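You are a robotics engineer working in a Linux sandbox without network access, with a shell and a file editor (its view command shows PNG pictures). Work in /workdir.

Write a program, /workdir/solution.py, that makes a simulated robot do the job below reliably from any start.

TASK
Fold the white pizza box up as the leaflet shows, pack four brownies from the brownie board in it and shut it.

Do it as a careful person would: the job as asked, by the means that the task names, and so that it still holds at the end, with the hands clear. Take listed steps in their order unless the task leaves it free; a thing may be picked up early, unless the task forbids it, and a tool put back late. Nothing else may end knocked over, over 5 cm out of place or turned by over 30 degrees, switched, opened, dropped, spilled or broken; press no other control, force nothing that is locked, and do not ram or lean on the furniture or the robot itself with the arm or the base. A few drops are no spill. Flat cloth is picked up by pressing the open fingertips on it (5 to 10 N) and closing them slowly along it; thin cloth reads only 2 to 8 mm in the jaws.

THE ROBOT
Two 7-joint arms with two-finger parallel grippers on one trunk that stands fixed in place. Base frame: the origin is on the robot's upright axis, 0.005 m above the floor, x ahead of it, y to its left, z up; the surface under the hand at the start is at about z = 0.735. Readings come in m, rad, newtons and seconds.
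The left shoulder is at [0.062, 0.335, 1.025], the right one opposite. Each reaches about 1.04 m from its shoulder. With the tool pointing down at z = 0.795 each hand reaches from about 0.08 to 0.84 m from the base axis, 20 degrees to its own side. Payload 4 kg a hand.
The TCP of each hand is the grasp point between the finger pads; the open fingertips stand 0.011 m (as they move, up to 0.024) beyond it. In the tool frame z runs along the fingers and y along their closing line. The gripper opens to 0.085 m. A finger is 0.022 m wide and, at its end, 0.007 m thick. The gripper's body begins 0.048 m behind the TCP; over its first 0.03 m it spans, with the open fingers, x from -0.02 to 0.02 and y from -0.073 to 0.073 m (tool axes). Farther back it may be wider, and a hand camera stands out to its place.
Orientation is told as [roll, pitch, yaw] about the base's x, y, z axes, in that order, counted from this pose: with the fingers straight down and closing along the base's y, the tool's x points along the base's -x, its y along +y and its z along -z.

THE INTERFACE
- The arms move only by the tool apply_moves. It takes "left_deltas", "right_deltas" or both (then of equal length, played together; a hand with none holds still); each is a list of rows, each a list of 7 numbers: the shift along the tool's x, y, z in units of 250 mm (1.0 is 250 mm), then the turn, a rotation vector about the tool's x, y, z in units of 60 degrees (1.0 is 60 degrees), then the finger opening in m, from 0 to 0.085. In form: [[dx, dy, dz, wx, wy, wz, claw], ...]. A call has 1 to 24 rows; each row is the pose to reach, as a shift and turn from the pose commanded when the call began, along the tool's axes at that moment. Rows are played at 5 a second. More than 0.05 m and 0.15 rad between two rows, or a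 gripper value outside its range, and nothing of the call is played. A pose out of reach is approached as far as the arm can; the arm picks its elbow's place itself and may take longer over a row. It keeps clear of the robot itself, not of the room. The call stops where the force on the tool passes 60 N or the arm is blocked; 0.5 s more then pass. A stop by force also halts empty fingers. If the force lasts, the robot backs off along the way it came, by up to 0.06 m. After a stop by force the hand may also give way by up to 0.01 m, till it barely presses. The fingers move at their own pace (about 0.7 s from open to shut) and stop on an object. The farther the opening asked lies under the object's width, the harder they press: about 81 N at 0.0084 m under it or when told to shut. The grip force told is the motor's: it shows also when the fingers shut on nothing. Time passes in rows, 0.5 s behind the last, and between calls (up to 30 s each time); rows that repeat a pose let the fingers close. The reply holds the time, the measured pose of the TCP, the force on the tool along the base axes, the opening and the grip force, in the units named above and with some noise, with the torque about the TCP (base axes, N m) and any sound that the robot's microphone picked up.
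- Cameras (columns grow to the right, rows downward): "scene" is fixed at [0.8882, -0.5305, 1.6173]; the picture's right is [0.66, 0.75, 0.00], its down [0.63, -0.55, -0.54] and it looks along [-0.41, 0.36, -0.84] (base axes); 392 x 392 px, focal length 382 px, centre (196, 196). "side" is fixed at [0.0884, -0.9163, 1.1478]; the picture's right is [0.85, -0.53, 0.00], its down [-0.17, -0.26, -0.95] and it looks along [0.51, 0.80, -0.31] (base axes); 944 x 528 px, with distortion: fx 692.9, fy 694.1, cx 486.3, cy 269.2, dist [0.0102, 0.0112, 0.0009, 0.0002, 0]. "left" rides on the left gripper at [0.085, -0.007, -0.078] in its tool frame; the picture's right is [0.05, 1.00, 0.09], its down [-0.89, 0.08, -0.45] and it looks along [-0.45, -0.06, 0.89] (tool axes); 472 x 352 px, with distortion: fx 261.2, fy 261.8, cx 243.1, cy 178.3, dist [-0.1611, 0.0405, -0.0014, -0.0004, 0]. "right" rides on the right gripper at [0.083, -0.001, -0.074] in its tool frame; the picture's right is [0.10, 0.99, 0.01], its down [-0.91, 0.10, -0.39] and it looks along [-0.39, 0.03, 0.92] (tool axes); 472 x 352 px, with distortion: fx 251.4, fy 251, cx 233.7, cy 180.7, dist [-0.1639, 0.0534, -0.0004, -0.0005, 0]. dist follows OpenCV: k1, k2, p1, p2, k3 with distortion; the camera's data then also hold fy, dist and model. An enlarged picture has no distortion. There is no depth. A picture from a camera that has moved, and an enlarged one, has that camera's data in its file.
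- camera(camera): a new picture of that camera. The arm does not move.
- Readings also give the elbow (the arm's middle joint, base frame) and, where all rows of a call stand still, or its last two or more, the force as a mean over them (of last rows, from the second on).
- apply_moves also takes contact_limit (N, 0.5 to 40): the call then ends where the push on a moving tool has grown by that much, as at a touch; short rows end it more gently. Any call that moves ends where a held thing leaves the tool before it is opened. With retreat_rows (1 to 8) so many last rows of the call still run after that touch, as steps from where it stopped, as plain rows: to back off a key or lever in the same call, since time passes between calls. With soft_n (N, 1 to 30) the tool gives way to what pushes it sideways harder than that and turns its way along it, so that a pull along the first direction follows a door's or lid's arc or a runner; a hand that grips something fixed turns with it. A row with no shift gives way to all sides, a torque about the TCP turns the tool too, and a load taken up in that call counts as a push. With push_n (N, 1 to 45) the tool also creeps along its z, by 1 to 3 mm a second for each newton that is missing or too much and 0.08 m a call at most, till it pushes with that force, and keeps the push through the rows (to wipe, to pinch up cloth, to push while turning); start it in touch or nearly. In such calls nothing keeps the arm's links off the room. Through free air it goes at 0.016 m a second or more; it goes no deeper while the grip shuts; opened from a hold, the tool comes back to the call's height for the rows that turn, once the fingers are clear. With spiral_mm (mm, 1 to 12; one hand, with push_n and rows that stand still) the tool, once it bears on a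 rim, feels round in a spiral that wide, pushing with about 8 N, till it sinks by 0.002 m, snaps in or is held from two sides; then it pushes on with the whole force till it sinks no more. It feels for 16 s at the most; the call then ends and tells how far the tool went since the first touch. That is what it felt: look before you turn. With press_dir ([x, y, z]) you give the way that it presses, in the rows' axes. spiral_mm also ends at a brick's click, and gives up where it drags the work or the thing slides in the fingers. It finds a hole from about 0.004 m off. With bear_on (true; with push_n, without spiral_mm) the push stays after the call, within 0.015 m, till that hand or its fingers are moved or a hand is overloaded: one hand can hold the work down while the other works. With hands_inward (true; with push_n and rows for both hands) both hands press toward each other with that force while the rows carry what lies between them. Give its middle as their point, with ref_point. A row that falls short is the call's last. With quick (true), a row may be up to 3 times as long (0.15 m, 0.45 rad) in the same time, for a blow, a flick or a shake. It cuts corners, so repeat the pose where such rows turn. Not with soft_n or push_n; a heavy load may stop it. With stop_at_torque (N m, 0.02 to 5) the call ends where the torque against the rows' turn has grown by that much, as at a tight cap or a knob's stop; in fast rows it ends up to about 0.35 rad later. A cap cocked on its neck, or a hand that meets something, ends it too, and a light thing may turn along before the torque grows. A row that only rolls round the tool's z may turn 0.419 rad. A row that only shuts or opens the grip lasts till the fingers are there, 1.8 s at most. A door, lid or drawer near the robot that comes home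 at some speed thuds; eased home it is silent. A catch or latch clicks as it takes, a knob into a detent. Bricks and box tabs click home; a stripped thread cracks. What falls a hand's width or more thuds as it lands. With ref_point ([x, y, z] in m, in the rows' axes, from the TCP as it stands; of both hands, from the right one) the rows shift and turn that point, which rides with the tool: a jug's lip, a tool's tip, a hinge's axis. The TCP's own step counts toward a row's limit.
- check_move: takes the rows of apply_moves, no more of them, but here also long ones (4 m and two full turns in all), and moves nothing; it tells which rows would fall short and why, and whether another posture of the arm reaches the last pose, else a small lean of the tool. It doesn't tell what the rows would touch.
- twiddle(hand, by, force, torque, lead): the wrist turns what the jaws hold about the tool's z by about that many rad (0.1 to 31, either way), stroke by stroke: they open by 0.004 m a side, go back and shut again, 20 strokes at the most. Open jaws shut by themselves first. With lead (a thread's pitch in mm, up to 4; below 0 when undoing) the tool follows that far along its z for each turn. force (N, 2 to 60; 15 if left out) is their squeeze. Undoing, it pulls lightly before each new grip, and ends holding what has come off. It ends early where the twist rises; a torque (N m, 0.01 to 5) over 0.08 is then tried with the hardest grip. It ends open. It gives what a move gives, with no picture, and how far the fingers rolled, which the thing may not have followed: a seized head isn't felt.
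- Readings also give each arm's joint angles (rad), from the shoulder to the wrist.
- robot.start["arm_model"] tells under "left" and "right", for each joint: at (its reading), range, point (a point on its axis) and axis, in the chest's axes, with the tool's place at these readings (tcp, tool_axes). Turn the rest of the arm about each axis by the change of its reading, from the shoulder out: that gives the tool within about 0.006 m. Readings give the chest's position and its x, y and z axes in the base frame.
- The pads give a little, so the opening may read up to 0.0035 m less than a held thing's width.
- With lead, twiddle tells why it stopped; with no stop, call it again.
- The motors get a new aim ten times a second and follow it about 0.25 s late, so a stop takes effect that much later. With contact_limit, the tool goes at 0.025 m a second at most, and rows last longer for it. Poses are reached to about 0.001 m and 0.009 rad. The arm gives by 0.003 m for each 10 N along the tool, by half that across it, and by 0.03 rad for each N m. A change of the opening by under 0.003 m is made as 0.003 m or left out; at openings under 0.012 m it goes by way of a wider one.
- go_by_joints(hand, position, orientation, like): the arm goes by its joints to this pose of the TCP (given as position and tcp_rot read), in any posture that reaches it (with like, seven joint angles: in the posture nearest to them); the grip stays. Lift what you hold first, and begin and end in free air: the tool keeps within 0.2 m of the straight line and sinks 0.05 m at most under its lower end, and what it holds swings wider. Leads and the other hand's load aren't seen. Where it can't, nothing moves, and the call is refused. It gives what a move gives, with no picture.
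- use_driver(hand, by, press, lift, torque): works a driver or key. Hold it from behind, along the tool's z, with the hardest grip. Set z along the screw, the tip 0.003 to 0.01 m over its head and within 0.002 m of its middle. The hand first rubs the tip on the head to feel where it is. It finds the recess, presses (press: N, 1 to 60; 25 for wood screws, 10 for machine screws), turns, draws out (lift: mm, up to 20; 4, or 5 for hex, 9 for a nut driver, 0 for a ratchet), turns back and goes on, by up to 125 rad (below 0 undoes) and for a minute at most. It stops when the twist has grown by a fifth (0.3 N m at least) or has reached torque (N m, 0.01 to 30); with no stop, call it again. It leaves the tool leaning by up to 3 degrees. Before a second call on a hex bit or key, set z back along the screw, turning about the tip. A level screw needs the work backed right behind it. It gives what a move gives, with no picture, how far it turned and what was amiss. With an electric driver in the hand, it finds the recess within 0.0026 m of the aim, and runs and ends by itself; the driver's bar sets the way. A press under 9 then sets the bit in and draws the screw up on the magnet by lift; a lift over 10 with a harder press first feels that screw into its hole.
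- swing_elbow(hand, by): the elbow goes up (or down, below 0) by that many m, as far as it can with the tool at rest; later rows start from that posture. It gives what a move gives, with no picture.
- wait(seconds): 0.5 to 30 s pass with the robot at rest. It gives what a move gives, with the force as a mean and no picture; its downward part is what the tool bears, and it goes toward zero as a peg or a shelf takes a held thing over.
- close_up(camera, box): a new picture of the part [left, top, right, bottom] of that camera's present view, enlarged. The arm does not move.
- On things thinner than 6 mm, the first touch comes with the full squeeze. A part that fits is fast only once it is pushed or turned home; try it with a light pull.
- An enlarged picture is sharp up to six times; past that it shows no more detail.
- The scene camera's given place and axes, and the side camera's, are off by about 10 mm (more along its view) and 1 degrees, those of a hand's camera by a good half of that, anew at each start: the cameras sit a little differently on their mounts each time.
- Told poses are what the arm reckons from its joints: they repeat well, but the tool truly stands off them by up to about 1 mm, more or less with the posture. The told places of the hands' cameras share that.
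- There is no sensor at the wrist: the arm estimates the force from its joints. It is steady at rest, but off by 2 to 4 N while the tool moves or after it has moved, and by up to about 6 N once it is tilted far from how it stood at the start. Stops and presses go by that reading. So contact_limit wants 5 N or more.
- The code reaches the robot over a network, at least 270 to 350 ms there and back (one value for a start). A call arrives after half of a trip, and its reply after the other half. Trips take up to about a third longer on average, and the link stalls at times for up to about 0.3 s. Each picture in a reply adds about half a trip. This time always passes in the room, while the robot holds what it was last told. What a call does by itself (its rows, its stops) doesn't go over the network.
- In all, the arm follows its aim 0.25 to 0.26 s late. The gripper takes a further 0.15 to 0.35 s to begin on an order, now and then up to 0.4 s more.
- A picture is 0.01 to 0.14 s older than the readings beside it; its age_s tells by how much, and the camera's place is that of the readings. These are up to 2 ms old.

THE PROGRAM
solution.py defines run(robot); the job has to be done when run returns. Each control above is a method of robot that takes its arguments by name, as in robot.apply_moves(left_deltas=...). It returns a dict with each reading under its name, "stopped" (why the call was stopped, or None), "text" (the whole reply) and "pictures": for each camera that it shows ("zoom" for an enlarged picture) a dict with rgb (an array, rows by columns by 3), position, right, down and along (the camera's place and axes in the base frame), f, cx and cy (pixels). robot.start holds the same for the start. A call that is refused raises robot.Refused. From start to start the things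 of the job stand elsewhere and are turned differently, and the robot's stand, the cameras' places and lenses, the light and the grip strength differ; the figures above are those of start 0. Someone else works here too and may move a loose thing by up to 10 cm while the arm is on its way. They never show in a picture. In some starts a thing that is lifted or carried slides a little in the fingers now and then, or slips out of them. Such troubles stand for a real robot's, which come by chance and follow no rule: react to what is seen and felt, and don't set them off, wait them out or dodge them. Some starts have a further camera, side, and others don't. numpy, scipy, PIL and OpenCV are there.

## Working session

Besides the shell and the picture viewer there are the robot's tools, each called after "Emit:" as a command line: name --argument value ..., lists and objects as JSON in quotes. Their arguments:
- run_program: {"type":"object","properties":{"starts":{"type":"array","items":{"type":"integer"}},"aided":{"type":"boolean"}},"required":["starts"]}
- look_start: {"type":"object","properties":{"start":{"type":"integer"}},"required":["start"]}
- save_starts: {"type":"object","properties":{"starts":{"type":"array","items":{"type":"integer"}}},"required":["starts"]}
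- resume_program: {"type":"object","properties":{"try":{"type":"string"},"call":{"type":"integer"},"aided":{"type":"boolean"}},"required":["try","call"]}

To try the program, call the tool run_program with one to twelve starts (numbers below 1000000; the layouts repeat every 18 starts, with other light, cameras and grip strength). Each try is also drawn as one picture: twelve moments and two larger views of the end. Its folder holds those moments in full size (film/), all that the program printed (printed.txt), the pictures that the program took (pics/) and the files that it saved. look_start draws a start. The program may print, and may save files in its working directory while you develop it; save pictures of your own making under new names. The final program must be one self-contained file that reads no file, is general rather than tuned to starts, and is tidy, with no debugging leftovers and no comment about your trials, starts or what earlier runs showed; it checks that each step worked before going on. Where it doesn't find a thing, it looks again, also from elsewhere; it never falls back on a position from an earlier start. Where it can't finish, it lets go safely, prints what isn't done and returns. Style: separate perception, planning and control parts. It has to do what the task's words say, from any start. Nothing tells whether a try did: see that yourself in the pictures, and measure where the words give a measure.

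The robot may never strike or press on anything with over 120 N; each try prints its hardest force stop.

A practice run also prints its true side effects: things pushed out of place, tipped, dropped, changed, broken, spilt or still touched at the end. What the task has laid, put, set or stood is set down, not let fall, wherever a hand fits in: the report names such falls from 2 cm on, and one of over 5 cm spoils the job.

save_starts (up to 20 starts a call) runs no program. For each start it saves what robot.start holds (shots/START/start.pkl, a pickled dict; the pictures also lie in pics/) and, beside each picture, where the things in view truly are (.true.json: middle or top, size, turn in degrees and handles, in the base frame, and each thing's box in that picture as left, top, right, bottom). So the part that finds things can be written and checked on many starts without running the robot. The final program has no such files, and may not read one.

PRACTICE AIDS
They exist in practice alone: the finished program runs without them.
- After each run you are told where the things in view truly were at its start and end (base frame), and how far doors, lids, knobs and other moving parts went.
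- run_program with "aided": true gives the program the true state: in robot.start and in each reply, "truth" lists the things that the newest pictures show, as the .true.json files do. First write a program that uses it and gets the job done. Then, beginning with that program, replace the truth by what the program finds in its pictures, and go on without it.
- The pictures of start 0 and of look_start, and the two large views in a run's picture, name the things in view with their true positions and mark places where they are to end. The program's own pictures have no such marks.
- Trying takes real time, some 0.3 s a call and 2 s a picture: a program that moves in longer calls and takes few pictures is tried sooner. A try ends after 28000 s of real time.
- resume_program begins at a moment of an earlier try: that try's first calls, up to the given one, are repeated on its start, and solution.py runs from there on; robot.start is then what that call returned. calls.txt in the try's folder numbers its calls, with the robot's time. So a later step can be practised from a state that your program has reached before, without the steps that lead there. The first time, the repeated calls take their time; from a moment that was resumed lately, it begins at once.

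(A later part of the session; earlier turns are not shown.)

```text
truly, at the start (base frame, m): white pizza box middle [0.597, 0.124, 0.751], turned -3.0 degrees; brownie middle [0.549, -0.224, 0.775], turned 73.0 degrees; white pizza box inside top [0.597, 0.126, 0.753], turned -3.0 degrees; brownie middle [0.648, -0.216, 0.775], turned -81.0 degrees; brownie middle [0.511, -0.166, 0.775], turned -146.0 degrees; brownie middle [0.588, -0.127, 0.775], turned 32.0 degrees; white pizza box left side middle [0.489, 0.131, 0.751], turned to 0.0 degrees (shut 90.0, open 0.0); white pizza box left back ear middle [0.495, 0.228, 0.751], turned to 0.0 degrees (shut 90.0, open 0.0); white pizza box back wall middle [0.603, 0.222, 0.751], turned to -0.0 degrees (shut 90.0, open 0.0); white pizza box left front ear middle [0.484, 0.03, 0.751], turned to -0.0 degrees (shut 90.0, open 0.0); white pizza box front wall middle [0.592, 0.026, 0.751], turned to -0.0 degrees (shut 90.0, open 0.0); white pizza box wall top middle [0.59, 0.001, 0.751], turned to -0.0 degrees (shut 90.0, open 0.0); white pizza box left lid wing middle [0.511, 0.324, 0.751], turned to 0.0 degrees (shut 90.0, open 0.0); brownie board middle [0.575, -0.18, 0.756], turned 104.0 degrees; white pizza box inner wall middle [0.589, -0.023, 0.751], turned to 0.0 degrees (shut 90.0, open 0.0); white pizza box right side middle [0.705, 0.118, 0.751], turned to 0.0 degrees (shut 90.0, open 0.0)
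truly, at the end (base frame, m): white pizza box middle [0.43, 0.099, 0.751], turned -20.0 degrees; brownie middle [0.411, 0.149, 0.766], turned -110.0 degrees; white pizza box inside top [0.43, 0.1, 0.753], turned -20.0 degrees; brownie middle [0.476, 0.123, 0.766], turned 70.0 degrees; brownie middle [0.457, 0.071, 0.766], turned 160.0 degrees; brownie middle [0.391, 0.094, 0.766], turned 70.0 degrees; white pizza box lid flap middle [0.472, 0.215, 0.933], turned to 41.3 degrees (shut 90.0, open 0.0); white pizza box left lid wing middle [0.389, 0.226, 0.853], turned to 91.7 degrees (shut 90.0, open 0.0); white pizza box lid middle [0.471, 0.213, 0.848], turned to 44.8 degrees (shut 90.0, open 0.0); white pizza box right lid wing middle [0.542, 0.171, 0.853], turned to 94.1 degrees (shut 90.0, open 0.0); white pizza box wall top middle [0.405, 0.029, 0.795], turned to 85.1 degrees (shut 90.0, open 0.0); white pizza box right front ear middle [0.461, 0.009, 0.773], turned to 89.5 degrees (shut 90.0, open 0.0); white pizza box inner wall middle [0.406, 0.033, 0.774], turned to 93.9 degrees (shut 90.0, open 0.0); white pizza box front wall middle [0.403, 0.026, 0.773], turned to 89.3 degrees (shut 90.0, open 0.0); white pizza box right side middle [0.511, 0.069, 0.773], turned to 88.9 degrees (shut 90.0, open 0.0); white pizza box left back ear middle [0.395, 0.188, 0.773], turned to 91.8 degrees (shut 90.0, open 0.0)
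truly, parts that move: white pizza box left side turns from 90 (shut) to 0 (open) degrees: 0 at the start, 0 to 137.1 on the way, 88.9 at the end; white pizza box left back ear turns from 90 (shut) to 0 (open) degrees: 0 at the start, -5.7 to 171.9 on the way, 91.8 at the end; white pizza box back wall turns from 90 (shut) to 0 (open) degrees: -0 at the start, -0.3 to 80.2 on the way, 36.5 at the end; white pizza box left front ear turns from 90 (shut) to 0 (open) degrees: -0 at the start, -5.7 to 141 on the way, 89.7 at the end; white pizza box front wall turns from 90 (shut) to 0 (open) degrees: -0 at the start, -0 to 91.3 on the way, 89.3 at the end; white pizza box wall top turns from 90 (shut) to 0 (open) degrees: -0 at the start, -0 to 98.5 on the way, 85.1 at the end; white pizza box left lid wing turns from 90 (shut) to 0 (open) degrees: 0 at the start, 0 to 172 on the way, 91.7 at the end; white pizza box inner wall turns from 90 (shut) to 0 (open) degrees: 0 at the start, 0 to 109 on the way, 93.9 at the end
Trying again: an arm was stopped: stopped in row 2 (left hand): the force on the tool passed its limit at 60 N (the readings are from after the stop); the commanded pose is now the measured one.
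Trying again: the brownie slips in the fingers.
Trying again: the brownie slips in the fingers.
Trying again: the brownie has left the fingers.
Trying again: the lid isn't shut.
Stopped: the lid isn't shut. Not done: shutting the box.

start 49: the program ran to its end; ended at 1022 s after 498 calls; force stops 1, the hardest at 60 N; side effects: none; picture: runs/103_start49/film.png
truly, at the start (base frame, m): white pizza box middle [0.486, 0.247, 0.748], turned 47.0 degrees; brownie middle [0.544, -0.138, 0.772], turned -22.0 degrees; white pizza box inside top [0.484, 0.249, 0.75], turned 47.0 degrees; brownie middle [0.463, -0.122, 0.772], turned 82.0 degrees; brownie middle [0.471, -0.252, 0.772], turned -83.0 degrees; brownie middle [0.578, -0.21, 0.772], turned -54.0 degrees; white pizza box front wall middle [0.558, 0.181, 0.748], turned to -0.0 degrees (shut 90.0, open 0.0); white pizza box back wall middle [0.414, 0.314, 0.748], turned to -0.0 degrees (shut 90.0, open 0.0); white pizza box left side middle [0.412, 0.168, 0.748], turned to 0.0 degrees (shut 90.0, open 0.0); white pizza box right side middle [0.559, 0.327, 0.748], turned to 0.0 degrees (shut 90.0, open 0.0); white pizza box wall top middle [0.576, 0.164, 0.748], turned to -0.0 degrees (shut 90.0, open 0.0); white pizza box left front ear middle [0.486, 0.1, 0.748], turned to -0.0 degrees (shut 90.0, open 0.0); white pizza box inner wall middle [0.594, 0.147, 0.748], turned to 0.0 degrees (shut 90.0, open 0.0); white pizza box right front ear middle [0.633, 0.258, 0.748], turned to -0.0 degrees (shut 90.0, open 0.0); white pizza box left back ear middle [0.341, 0.235, 0.748], turned to 0.0 degrees (shut 90.0, open 0.0); white pizza box right back ear middle [0.488, 0.393, 0.748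], turned to 0.0 degrees (shut 90.0, open 0.0)
truly, at the end (base frame, m): white pizza box middle [0.394, 0.072, 0.748], turned -30.0 degrees; brownie middle [0.38, 0.122, 0.763], turned -29.0 degrees; white pizza box inside top [0.394, 0.073, 0.75], turned -30.0 degrees; brownie middle [0.442, 0.089, 0.763], turned 61.0 degrees; brownie middle [0.352, 0.072, 0.763], turned -29.0 degrees; brownie middle [0.412, 0.036, 0.763], turned -120.0 degrees; white pizza box lid flap middle [0.452, 0.175, 0.932], turned to 38.1 degrees (shut 90.0, open 0.0); white pizza box left lid wing middle [0.374, 0.202, 0.851], turned to 92.4 degrees (shut 90.0, open 0.0); white pizza box lid middle [0.452, 0.175, 0.846], turned to 44.0 degrees (shut 90.0, open 0.0); white pizza box right lid wing middle [0.515, 0.121, 0.851], turned to 92.0 degrees (shut 90.0, open 0.0); white pizza box wall top middle [0.357, 0.008, 0.791], turned to 86.0 degrees (shut 90.0, open 0.0); white pizza box right front ear middle [0.409, -0.021, 0.77], turned to 89.5 degrees (shut 90.0, open 0.0); white pizza box inner wall middle [0.359, 0.011, 0.77], turned to 93.0 degrees (shut 90.0, open 0.0); white pizza box right side middle [0.469, 0.029, 0.77], turned to 88.9 degrees (shut 90.0, open 0.0); white pizza box front wall middle [0.356, 0.005, 0.77], turned to 89.3 degrees (shut 90.0, open 0.0); white pizza box left back ear middle [0.375, 0.166, 0.77], turned to 92.4 degrees (shut 90.0, open 0.0)
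truly, parts that move: white pizza box front wall turns from 90 (shut) to 0 (open) degrees: -0 at the start, -0 to 90.7 on the way, 89.3 at the end; white pizza box back wall turns from 90 (shut) to 0 (open) degrees: -0 at the start, -0.3 to 82.2 on the way, 39 at the end; white pizza box left side turns from 90 (shut) to 0 (open) degrees: 0 at the start, 0 to 137.9 on the way, 88.9 at the end; white pizza box right side turns from 90 (shut) to 0 (open) degrees: 0 at the start, 0 to 139.3 on the way, 88.9 at the end; white pizza box wall top turns from 90 (shut) to 0 (open) degrees: -0 at the start, -0 to 98.2 on the way, 86 at the end; white pizza box left front ear turns from 90 (shut) to 0 (open) degrees: -0 at the start, -7.3 to 142.1 on the way, 89.5 at the end; white pizza box inner wall turns from 90 (shut) to 0 (open) degrees: 0 at the start, 0 to 107.7 on the way, 93 at the end; white pizza box right front ear turns from 90 (shut) to 0 (open) degrees: -0 at the start, -10.3 to 144.7 on the way, 89.5 at the end
Trying again: an arm was stopped: stopped in row 3 (left hand): the force on the tool passed its limit at 60 N (the readings are from after the stop); the commanded pose is now the measured one.
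Trying again: the brownie slips in the fingers.
Trying again: the brownie slips in the fingers.
Trying again: the lid isn't shut.
Stopped: the lid isn't shut. Not done: shutting the box.

start 50: the program ran to its end; ended at 1164 s after 548 calls; force stops 0; side effects: brownie broken; picture: runs/103_start50/film.png
truly, at the start (base frame, m): white pizza box middle [0.524, 0.273, 0.749], turned -51.0 degrees; brownie middle [0.468, -0.218, 0.772], turned -157.0 degrees; white pizza box inside top [0.525, 0.274, 0.75], turned -51.0 degrees; brownie middle [0.396, -0.164, 0.772], turned -39.0 degrees; brownie middle [0.527, -0.166, 0.772], turned 129.0 degrees; brownie middle [0.459, -0.117, 0.772], turned -142.0 degrees; white pizza box front wall middle [0.447, 0.211, 0.749], turned to -0.0 degrees (shut 90.0, open 0.0); white pizza box wall top middle [0.428, 0.195, 0.749], turned to -0.0 degrees (shut 90.0, open 0.0); white pizza box right front ear middle [0.514, 0.126, 0.749], turned to -0.0 degrees (shut 90.0, open 0.0); white pizza box right side middle [0.592, 0.189, 0.749], turned to 0.0 degrees (shut 90.0, open 0.0); white pizza box inner wall middle [0.409, 0.18, 0.749], turned to 0.0 degrees (shut 90.0, open 0.0); white pizza box left front ear middle [0.378, 0.293, 0.749], turned to -0.0 degrees (shut 90.0, open 0.0); white pizza box left side middle [0.456, 0.357, 0.749], turned to 0.0 degrees (shut 90.0, open 0.0); white pizza box back wall middle [0.6, 0.335, 0.749], turned to -0.0 degrees (shut 90.0, open 0.0); white pizza box right back ear middle [0.667, 0.25, 0.749], turned to 0.0 degrees (shut 90.0, open 0.0); brownie board middle [0.474, -0.169, 0.753], turned 139.0 degrees
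truly, at the end (base frame, m): white pizza box middle [0.391, 0.079, 0.749], turned -30.0 degrees; brownie middle [0.381, 0.134, 0.764], turned -30.0 degrees; white pizza box inside top [0.392, 0.08, 0.75], turned -30.0 degrees; brownie middle [0.442, 0.097, 0.764], turned 151.0 degrees; brownie middle [0.354, 0.085, 0.764], turned -120.0 degrees; brownie middle [0.413, 0.047, 0.764], turned -120.0 degrees; white pizza box lid flap middle [0.452, 0.184, 0.931], turned to 41.1 degrees (shut 90.0, open 0.0); white pizza box left lid wing middle [0.374, 0.21, 0.851], turned to 96.2 degrees (shut 90.0, open 0.0); white pizza box lid middle [0.451, 0.183, 0.846], turned to 43.5 degrees (shut 90.0, open 0.0); white pizza box right lid wing middle [0.514, 0.129, 0.851], turned to 93.0 degrees (shut 90.0, open 0.0); white pizza box wall top middle [0.355, 0.015, 0.792], turned to 81.6 degrees (shut 90.0, open 0.0); white pizza box right front ear middle [0.407, -0.015, 0.771], turned to 89.5 degrees (shut 90.0, open 0.0); white pizza box inner wall middle [0.357, 0.018, 0.772], turned to 97.3 degrees (shut 90.0, open 0.0); white pizza box right side middle [0.467, 0.035, 0.77], turned to 88.6 degrees (shut 90.0, open 0.0); white pizza box front wall middle [0.353, 0.012, 0.77], turned to 89.4 degrees (shut 90.0, open 0.0); white pizza box left back ear middle [0.373, 0.172, 0.771], turned to 93.0 degrees (shut 90.0, open 0.0)
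truly, parts that move: white pizza box front wall turns from 90 (shut) to 0 (open) degrees: -0 at the start, -0 to 90.7 on the way, 89.4 at the end; white pizza box wall top turns from 90 (shut) to 0 (open) degrees: -0 at the start, -0 to 98.5 on the way, 81.6 at the end; white pizza box right front ear turns from 90 (shut) to 0 (open) degrees: -0 at the start, -13.7 to 143.5 on the way, 89.5 at the end; white pizza box right side turns from 90 (shut) to 0 (open) degrees: 0 at the start, 0 to 140.9 on the way, 88.6 at the end; white pizza box inner wall turns from 90 (shut) to 0 (open) degrees: 0 at the start, 0 to 109.4 on the way, 97.3 at the end; white pizza box left front ear turns from 90 (shut) to 0 (open) degrees: -0 at the start, -18.5 to 143.3 on the way, 89.5 at the end; white pizza box left side turns from 90 (shut) to 0 (open) degrees: 0 at the start, 0 to 142.6 on the way, 88.6 at the end; white pizza box back wall turns from 90 (shut) to 0 (open) degrees: -0 at the start, -0.3 to 83.4 on the way, 38.3 at the end
Trying again: the brownie slips in the fingers.
Trying again: the brownie slips in the fingers.
Trying again: the brownie slips in the fingers.
Trying again: the brownie slips in the fingers.
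Trying again: the brownie slips in the fingers.
Trying again: the lid isn't shut.
Stopped: the lid isn't shut. Not done: shutting the box.

start 52: the program ran to its end; ended at 988 s after 459 calls; force stops 0; side effects: none; picture: runs/103_start52/film.png
truly, at the start (base frame, m): white pizza box middle [0.431, 0.138, 0.748], turned -51.0 degrees; brownie middle [0.508, -0.102, 0.771], turned 119.0 degrees; white pizza box inside top [0.432, 0.139, 0.75], turned -51.0 degrees; brownie middle [0.397, -0.096, 0.771], turned 73.0 degrees; brownie middle [0.375, -0.206, 0.771], turned -39.0 degrees; brownie middle [0.501, -0.191, 0.771], turned 40.0 degrees; white pizza box back wall middle [0.507, 0.199, 0.748], turned to -0.0 degrees (shut 90.0, open 0.0); brownie board middle [0.441, -0.168, 0.752], turned -89.0 degrees; box leaflet middle [0.746, -0.369, 0.879], turned -88.0 degrees; white pizza box lid middle [0.58, 0.258, 0.748], turned to 0.0 degrees (shut 90.0, open 0.0); white pizza box left back ear middle [0.439, 0.283, 0.748], turned to 0.0 degrees (shut 90.0, open 0.0); white pizza box right back ear middle [0.574, 0.115, 0.748], turned to 0.0 degrees (shut 90.0, open 0.0); white pizza box left lid wing middle [0.52, 0.336, 0.748], turned to 0.0 degrees (shut 90.0, open 0.0); white pizza box right lid wing middle [0.644, 0.183, 0.748], turned to 0.0 degrees (shut 90.0, open 0.0); white pizza box left side middle [0.363, 0.222, 0.748], turned to 0.0 degrees (shut 90.0, open 0.0); white pizza box right side middle [0.498, 0.054, 0.748], turned to 0.0 degrees (shut 90.0, open 0.0)
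truly, at the end (base frame, m): white pizza box middle [0.391, 0.078, 0.748], turned -30.0 degrees; brownie middle [0.382, 0.133, 0.763], turned -30.0 degrees; white pizza box inside top [0.392, 0.08, 0.75], turned -30.0 degrees; brownie middle [0.444, 0.098, 0.763], turned 60.0 degrees; brownie middle [0.352, 0.081, 0.763], turned 150.0 degrees; brownie middle [0.414, 0.045, 0.763], turned 60.0 degrees; white pizza box lid flap middle [0.448, 0.178, 0.932], turned to 43.1 degrees (shut 90.0, open 0.0); white pizza box left lid wing middle [0.371, 0.207, 0.852], turned to 92.6 degrees (shut 90.0, open 0.0); white pizza box lid middle [0.449, 0.18, 0.847], turned to 43.6 degrees (shut 90.0, open 0.0); white pizza box right lid wing middle [0.512, 0.126, 0.852], turned to 92.1 degrees (shut 90.0, open 0.0); white pizza box wall top middle [0.354, 0.014, 0.792], turned to 84.2 degrees (shut 90.0, open 0.0); white pizza box right front ear middle [0.406, -0.015, 0.77], turned to 89.5 degrees (shut 90.0, open 0.0); white pizza box right side middle [0.466, 0.035, 0.77], turned to 89.3 degrees (shut 90.0, open 0.0); white pizza box inner wall middle [0.356, 0.017, 0.771], turned to 94.8 degrees (shut 90.0, open 0.0); white pizza box front wall middle [0.353, 0.011, 0.77], turned to 89.3 degrees (shut 90.0, open 0.0); white pizza box left back ear middle [0.373, 0.172, 0.77], turned to 92.6 degrees (shut 90.0, open 0.0)
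truly, parts that move: white pizza box back wall turns from 90 (shut) to 0 (open) degrees: -0 at the start, -0.3 to 83.6 on the way, 39.8 at the end; white pizza box lid turns from 90 (shut) to 0 (open) degrees: 0 at the start, 0 to 82.9 on the way, 43.6 at the end; white pizza box left back ear turns from 90 (shut) to 0 (open) degrees: 0 at the start, -13.3 to 172 on the way, 92.6 at the end; white pizza box right back ear turns from 90 (shut) to 0 (open) degrees: 0 at the start, -8.8 to 172 on the way, 92.5 at the end; white pizza box left lid wing turns from 90 (shut) to 0 (open) degrees: 0 at the start, 0 to 172 on the way, 92.6 at the end; white pizza box right lid wing turns from 90 (shut) to 0 (open) degrees: 0 at the start, 0 to 172 on the way, 92.1 at the end; white pizza box left side turns from 90 (shut) to 0 (open) degrees: 0 at the start, 0 to 140.7 on the way, 89.5 at the end; white pizza box right side turns from 90 (shut) to 0 (open) degrees: 0 at the start, 0 to 138.6 on the way, 89.3 at the end
Trying again: the brownie isn't where it was.
Trying again: the lid isn't shut.
Stopped: the lid isn't shut. Not done: shutting the box.
```

```bash
cd /workdir && wc -l dev/src/* && ls runs | tail -20 && cat dev/src/4_job.py
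```

```text
  180 dev/src/0_geometry.py
  329 dev/src/1_perception.py
  202 dev/src/1b_things.py
  129 dev/src/2a_planning.py
  311 dev/src/2b_folds.py
  157 dev/src/2c_places.py
  132 dev/src/3_control.py
  430 dev/src/4_job.py
 1870 total
100_start16
100_start17
100_start2
100_start4
100_start6
100_start7
101_start2
102_start15
103_start11
103_start17
103_start38
103_start39
103_start40
103_start41
103_start44
103_start45
103_start49
103_start50
103_start52
103_start6

# -------------------------------------------------------------------------- the job

HOLDING_FORCE = 36.0
STATION_PLAY = 25.0
SEARCH_AREA = ((250, -300), (800, 500))

# A brownie is squeezed by a share of its width that grows with the number of slips; a quarter would break it.
SQUEEZES = (0.047, 0.047, 0.182, 0.182, 0.195, 0.195, 0.21)


class Job:
    def __init__(self, robot):
        self.arms = Arms(robot)
        self.box = self.table = self.station = None
        self.views = []
        self.marks = dict(FLAT_PARTS)
        self.headroom = {"left": 110, "right": 110}
        self.survey_shifts = itertools.cycle([(0, 0, 0), (-30, -90, 30), (30, 60, 30)])
        self.brownie_sizes = []
        self.slips = 0

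    # Looking

    def survey(self):
        """Finds the blank, corrects the cameras' mounts by it and maps the table."""
        arms, views, shift = self.arms, [], next(self.survey_shifts)
        for hand in HANDS:
            arms.mounts[hand][:] = 0
            arms.unwind(hand, survey_poses(hand, shift)[1])
        for left, right in zip(*(survey_poses(hand, shift) for hand in HANDS)):
            arms.travel(left=left, right=right)
            views += [arms.look(hand) for hand in HANDS]
        rough, _ = search_shape(views, FLAT_BLANK, *SEARCH_AREA, 740, range(-180, 180, 3))
        self.box, agreement = fit_shape(views, FLAT_BLANK, rough, (20, 12, 6, 3), 10, True)
        if agreement < 0.4:
            raise Failure("the flat box isn't found")
        for hand in HANDS:
            for height, swing, lean in ((170, 80, 0), (260, 0, 25), (170, -80, 0)):
                arms.travel(**{hand: hover_pose(hand, self.box.at((0, 40, 0)), height, swing, lean),
                               OTHER[hand]: rest_pose(OTHER[hand])})
                views.append(arms.look(hand))
        self.box, agreement = fit_shape(views, FLAT_BLANK, self.box, (12, 6, 3), 10, True)
        if agreement < 0.75:
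            raise Failure("the pictures of the flat box don't agree")
        self.feel_table()
        table = Table(views, self.box)
        table.board = find_board(views[2:6], table)
        self.table = table
        self.locate()

    def feel_table(self):
        pose = self.box.hand(0, 0, CARD, -60 - self.box.yaw)
        self.approach(left=pose, right=rest_pose("right"))
        self.arms.press("left", pose, 14)
        self.box = self.box.sub(0, 0, self.box.local(self.arms.pose("left").tips)[2] - CARD + PAD_GIVE)

    def locate(self):
        """Finds the box anew by the edges that are still where the blank has them, or by its rim."""
        shape = edges(*self.marks.values())
        most_turn, middle = (180, 70) if "lid" in self.marks else (42, 45)
        for height in (230, 280, 250, 230):
            self.approach(**lookout_poses(self.box.at((0, middle, 0)), height))
            self.views = [self.arms.look(hand) for hand in HANDS]
            place, self.agreement = fit_shape(self.views, shape, self.box, (12, 6, 3))
            if self.agreement > 0.55:
                self.box = place
                return
            x, y, z = self.box.origin
            rough, _ = search_shape(self.views, shape, (x - 150, y - 150), (x + 150, y + 150), z,
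                                    self.box.yaw + np.arange(-most_turn, most_turn + 1, 3))
            place, agreement = fit_shape(self.views, shape, rough, (12, 6, 3))
            if agreement > 0.4:
                self.box = place
        raise Failure("the box isn't found again")

    def box_in_place(self):
        self.glance = share_seen([self.arms.look(hand) for hand in HANDS], edges(*self.marks.values()), self.box, 4)
        return self.glance > 0.3

    # Common moves

    def clear(self, *hands):
        for hand in hands:
            self.arms.rise(hand, self.box.origin[2] + self.headroom[hand])

    def approach(self, **goals):
        """Brings hands over these poses, high enough to pass over the box."""
        self.clear(*goals)
        heights = {hand: self.box.local(goal.tips)[2] for hand, goal in goals.items()}
        self.arms.travel(**{hand: goal.shifted(UP * max(self.headroom[hand] - heights[hand], 0))
                            for hand, goal in goals.items()})

    def get_ready(self, work):
        holding = pressing_pose(self.box, *best_stance(self.table, self.box, work))
        self.approach(**{work.hand: work.parts[0](self.box)[0].poses[0], OTHER[work.hand]: holding})
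        return holding

    def begin(self, work):
        """One hand holds the box down, the other is ready over its first pose."""
        holding = self.get_ready(work)
        if not self.box_in_place():
            self.locate()
            holding = self.get_ready(work)
        self.arms.press(OTHER[work.hand], holding, HOLDING_FORCE)

    def do(self, work, pinches=()):
        """Does a work and looks at the box. The parts numbered in `pinches` have to end with card in the fingers."""
        self.begin(work)
        for number, part in enumerate(work.parts):
            self.arms.play(work.hand, part(self.box))
            if number in pinches:
                self.expect_width(work.hand, CARD)
        self.clear(work.hand)
        self.locate()

    def pinches(self, hand, width):
        return -1.7 < self.arms.pose(hand).opening - width < 2.5

    def expect_width(self, hand, width):
        if not self.pinches(hand, width):
            raise Failure("the card isn't between the fingers as it should be")

    def slide_to_station(self):
        """Slides the box to where the next folds need it, unless it is there."""
        if self.station is None or apart(self.box, self.station.place) < STATION_PLAY:
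            return
        goal, outline, grips = self.station
        grip, places = sliding_way(self.table, grips, outline, self.box, goal)
        hand = grip.hand
        self.approach(**{hand: grip.pose(self.box, 26), OTHER[hand]: rest_pose(OTHER[hand])})
        self.arms.move(**{hand: [grip.pose(self.box, 26)]})
        self.arms.move(**{hand: [grip.pose(self.box)] * 4})
        self.expect_width(hand, grip.thickness)
        self.arms.move(20, **{hand: [grip.pose(place, lift=1) for place in places] + [grip.pose(goal)]})
        self.arms.move(**{hand: [grip.pose(goal, 26)] * 4})
        self.box = goal
        self.locate()
        if apart(self.box, goal) > STATION_PLAY:
            raise Failure("the box hasn't come along")

    def let_go(self):
        """Opens the fingers a little and lifts both hands off the work, the one that holds it down last."""
        for hand in sorted(HANDS, key=lambda hand: self.arms.force(hand)[2]):
            pose = self.arms.pose(hand)
            self.arms.move(**{hand: [pose.opened(min(pose.opening + 14, 85) if pose.opening > 1 else 0)] * 3})
            if self.box is not None:
                self.clear(hand)

    def attempt(self, step, *details, tries=5):
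        """Does a step, and does it again from a fresh look if it fails."""
        for number in range(tries):
            try:
                if number:
                    self.let_go()
                if number and self.table is not None:
                    self.locate()
                self.slide_to_station()
                return step(*details)
            except Failure as failure:
                if number == tries - 1:
                    raise
                print("Trying again: %s." % failure)

    # The leaflet's steps

    def find_things(self):
        self.attempt(self.survey)

    def raise_side(self, sides):
        """Raises the handiest of these side walls, and leaves only that one in the list."""
        side, work = best_side(self.table, self.box, sides)
        sides[:] = [side]
        self.marks.pop(side, None)
        self.do(work)
        if side_angle(self.views, self.box, side) < 65:
            raise Failure("a side wall doesn't stand")
        return side

    def raise_sides(self):
        first = self.attempt(self.raise_side, list(BOTH))
        works = [side_work(-first, near_hand(-first), 90), ears_work(-1), ears_work(1), FRONT_WORK]
        goal = best_place(self.table, works, BLANK_OUTLINE, range(-115, -70, 10))
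        self.station = Station(goal, BLANK_OUTLINE, side_grips(first))
        self.attempt(self.raise_side, [-first])

    def fold_ears_of(self, side):
        self.do(ears_work(side))
        self.note = [round(float(ear_contrast(self.views, self.box, side, end)), 2) for end in BOTH]
        if min(ear_contrast(self.views, self.box, side, end) for end in BOTH) < 0.18:
            raise Failure("an ear isn't folded in")

    def fold_ears(self):
        for side in BOTH:
            self.attempt(self.fold_ears_of, side)

    def see_front(self):
        self.approach(right=front_frame(self.box).hand(85, 0, 110, -90))
        self.note = front_angles(self.views + [self.arms.look("right")], self.box)
        return self.note

    def lift_front(self):
        self.do(FRONT_WORK._replace(parts=[front_lift_strokes]))
        wall, bend = self.see_front()
        if on_inner_wall(wall, bend, INNER_WALL)[1] < 28 or bend < wall - 20:
            raise Failure("the front's creases aren't broken")

    def roll_front(self):
        rolling = partial(front_roll_strokes, start=self.see_front())
        self.begin(FRONT_WORK._replace(parts=[rolling]))
        self.arms.play("right", rolling(self.box))

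    def pinch_front(self):
        self.begin(FRONT_WORK._replace(parts=[front_pinch_strokes]))
        self.arms.play("right", front_pinch_strokes(self.box))

    def seat_tabs(self):
        """From the front held between the fingers, works its tabs into their slots and presses them home."""
        def height():
            return self.box.local(self.arms.pose("right").tips)[2]

        for _ in range(3):
            if self.arms.pose("right").opening > 3 * CARD + 0.9:
                self.arms.play("right", front_rock_strokes(self.box, height()))
        self.expect_width("right", 3 * CARD)
        self.arms.play("right", front_slot_strokes(self.box, height()))
        for stroke in front_click_strokes(self.box):
            if self.arms.heard.count("click") < 2:
                self.arms.play("right", [stroke])

    def front_stands(self):
        self.note = share_seen(self.views, FRONT_RIM, self.box, 5)
        return self.note > 0.75

    def lock_front(self):
        if self.front_stands():
            self.pinch_front()
        else:
            self.arms.heard = ""
            self.roll_front()
        self.seat_tabs()
        self.clear("right")
        self.locate()
        if "click" not in self.arms.heard:
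            raise Failure("the tabs haven't clicked in")

    def fold_front(self):
        del self.marks["front"]
        self.attempt(self.lift_front)
        self.attempt(self.lock_front)
        self.marks.update(TRAY_PARTS)

    def see_lid(self):
        self.note = lid_angles(self.views, self.box)
        return self.note

    def lift_lid(self):
        self.do(lid_work() if self.marks.pop("lid", None) else lid_work(self.see_lid()), [0])
        if self.see_lid().slope < 64:
            raise Failure("the lid doesn't stand")

    def raise_lid(self):
        works = [lid_work(), wing_work(-1), wing_work(1), FLAP_WORK, PACKING_WORK, SHUTTING_WORK]
        goal = best_place(self.table, works, TRAY_OUTLINE, range(-40, 25, 10))
        self.station = Station(goal, TRAY_OUTLINE, TRAY_GRIPS)
        self.headroom["left"] = 225
        self.attempt(self.lift_lid)

    def fold_wing(self, side):
        creased = self.see_lid().wings[side] > 48
        self.do(wing_work(side, creased), [] if creased else [0])
        if self.see_lid().wings[side] < 83:
            raise Failure("a wing of the lid isn't square to it")

    def fold_flap(self):
        self.do(FLAP_WORK, [0])
        if self.see_lid().flap < 28:
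            raise Failure("the lid's flap isn't creased")

    def fold_lid_flaps(self):
        for side in BOTH:
            self.attempt(self.fold_wing, side)
        self.attempt(self.fold_flap)

    # The brownies

    def look_down_on(self, spot):
        self.approach(right=overhead_pose(spot), left=rest_pose("left"))
        return self.arms.look("right")

    def see_tray(self):
        self.locate()
        self.slide_to_station()
        return TrayView(self.look_down_on(self.box.origin), self.box)

    def seek_brownies(self, wanted):
        """The brownies outside the box: those on the board and, if it is short of them, those round about."""
        found = []
        for spot in search_spots(self.table.board.place.origin, self.box.origin):
            if len(found) < wanted:
                found += [brownie for brownie in loose_brownies(self.look_down_on(spot), self.table, self.box)
                          if all(apart(brownie.place, other.place, 0) > 35 for other in found)]
        self.brownie_sizes += [brownie.size for brownie in found]
        return found

    def close_in(self, brownie):
        """Hovers right over a brownie and gives its place as seen from there."""
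        place = brownie.place
        for _ in range(3):
            aim, hover = place, brownie_pose(place, RIM, 85)
            self.approach(right=hover)
            self.arms.move(20, right=[hover])
            view = self.arms.look("right")
            seen = fit_block([view], aim.origin, BROWNIE_HEIGHT, BROWNIE_SIZES, 14)
            place = Frame(seen.place.origin, aim.yaw + wrap(seen.place.yaw - aim.yaw, 90))
            self.note = (brownie, Block(place, seen.size))
            if covers_place(view, place) and apart(place, aim, 25) < 10:
                return place
        raise Failure("the brownie isn't where it was")

    def take(self, place, size):
        """Closes the fingers on a soft brownie, no farther than it needs; gives their opening."""
        def astride(opening):
            return brownie_pose(place, 0, opening)

        self.arms.move(right=[brownie_pose(place, RIM, size + 15)] * 3)
        if self.arms.move(12, touch=8, right=[astride(size + 15)]):
            raise Failure("a finger meets something beside the brownie")
        squeeze = SQUEEZES[min(self.slips, len(SQUEEZES) - 1)]
        opening = size * (1 - squeeze)
        self.arms.move(right=[astride(size + 8)] * 4)
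        if squeeze == SQUEEZES[0]:
            self.arms.move(right=[astride(opening)])
            self.arms.move(right=[astride(opening)] * 9)
        else:
            # After an order that widens them a little, the jaws don't squeeze on by themselves.
            self.arms.move(right=[astride(opening - 1.3)] + [astride(opening)] * 9)
        return opening

    def lift(self, place, opening):
        """Lifts a brownie a little and watches it; one that creeps out of the fingers is set down again."""
        before = self.arms.look("right")
        self.arms.move(5, right=[brownie_pose(place, LIFT, opening)] * 20)
        self.note = slip_between(before, self.arms.look("right"), place)
        if self.note > 2:
            self.slips += 1
            self.arms.move(5, right=[brownie_pose(place, 0, opening)])
            raise Failure("the brownie slips in the fingers")

    def expect_held(self):
        if self.arms.grip_force("right", 1) < 0.9 and self.arms.grip_force("right", 5) < 0.3:
            self.slips += 1
            raise Failure("the brownie has left the fingers")

    def pack_one(self, brownie, berth, others):
        place = self.close_in(brownie)
        size = np.median(self.brownie_sizes) + 2.5
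        raised = grip_raise(self.table, Block(place, size))
        place, box = place.sub(0, 0, raised), self.box.sub(0, 0, raised)
        obstacles = [(tray_block(box), RIM), (self.table.board, BOARD_HEIGHT + raised)]
        obstacles += [(other, BROWNIE_HEIGHT + raised) for other in others if apart(other.place, brownie.place, 0) > 10]
        opening = self.take(place, size)
        self.lift(place, opening)
        self.arms.move(25, right=carrying_way(self.arms.commanded["right"], box, berth, obstacles))
        self.expect_held()
        self.arms.play("right", laying_strokes(self.box, berth, opening))
        self.arms.move(right=[self.arms.commanded["right"].opened(size + 6)] * 3)
        self.clear("right")

    def pack(self):
        empty = tray = self.attempt(self.see_tray)
        for _ in range(18):
            free = [berth for berth in BERTHS if not tray.holds(berth, empty)]
            if not free:
                return
            packed = [Block(self.box.sub(*berth, CARD), np.mean(BROWNIE_SIZES)) for berth in BERTHS if berth not in free]
            astray = [brownie for brownie in tray.brownies(empty)
                      if all(beyond_block(other, brownie.place.origin) > 12 for other in packed)]
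            try:
                loose = self.seek_brownies(len(free))
                choice, others = astray if astray and len(loose) < len(free) else loose, packed + astray + loose
                if not choice:
                    raise Failure("no brownie is found")
                self.pack_one(best_grasp(self.table, self.box, choice, others), free[0], others)
            except Failure as failure:
                print("Trying again: %s." % failure)
                self.let_go()
            tray = self.attempt(self.see_tray)
        raise Failure("not all four brownies are in the box")

    # The lid

    def is_shut(self):
        """An open lid hides the back rim from in front, and one that is ajar the front rim from behind."""
        self.note = [share_seen(self.views, BACK_RIM, self.box, 5)]
        if self.note[0] < 0.6:
            return False
        self.arms.travel(left=self.box.hand(0, 70, 150, 90, 85, 15, 90), right=rest_pose("right"))
        self.note.append(share_seen([self.arms.look("left")], FRONT_RIM, self.box, 5))
        return self.note[1] > 0.6

    def lay_lid(self):
        turns = shutting_turns(self.box)
        self.approach(**{hand: stroke.poses[0] for hand, stroke in turns[:2]})
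        for hand, stroke in turns:
            self.arms.play(hand, [stroke])
        self.locate()
        if not self.is_shut():
            raise Failure("the lid isn't shut")

    def shut(self):
        self.attempt(self.lay_lid, tries=2)
        self.approach(**{hand: rest_pose(hand) for hand in HANDS})


def run(robot):
    job = Job(robot)
    steps = [("finding the box and the brownies", job.find_things), ("raising the side walls", job.raise_sides),
             ("folding the ears in", job.fold_ears), ("locking the front wall", job.fold_front),
             ("raising the lid", job.raise_lid), ("folding the lid's flaps", job.fold_lid_flaps),
             ("packing the brownies", job.pack), ("shutting the box", job.shut)]
    try:
        while steps:
            steps[0][1]()
            del steps[0]
        print("The box is folded, packed and shut.")
    except (Failure, robot.Refused) as failure:
        print("Stopped: %s. Not done: %s." % (failure, ", ".join(name for name, _ in steps)))
        with contextlib.suppress(Failure, robot.Refused):
            job.let_go()
```

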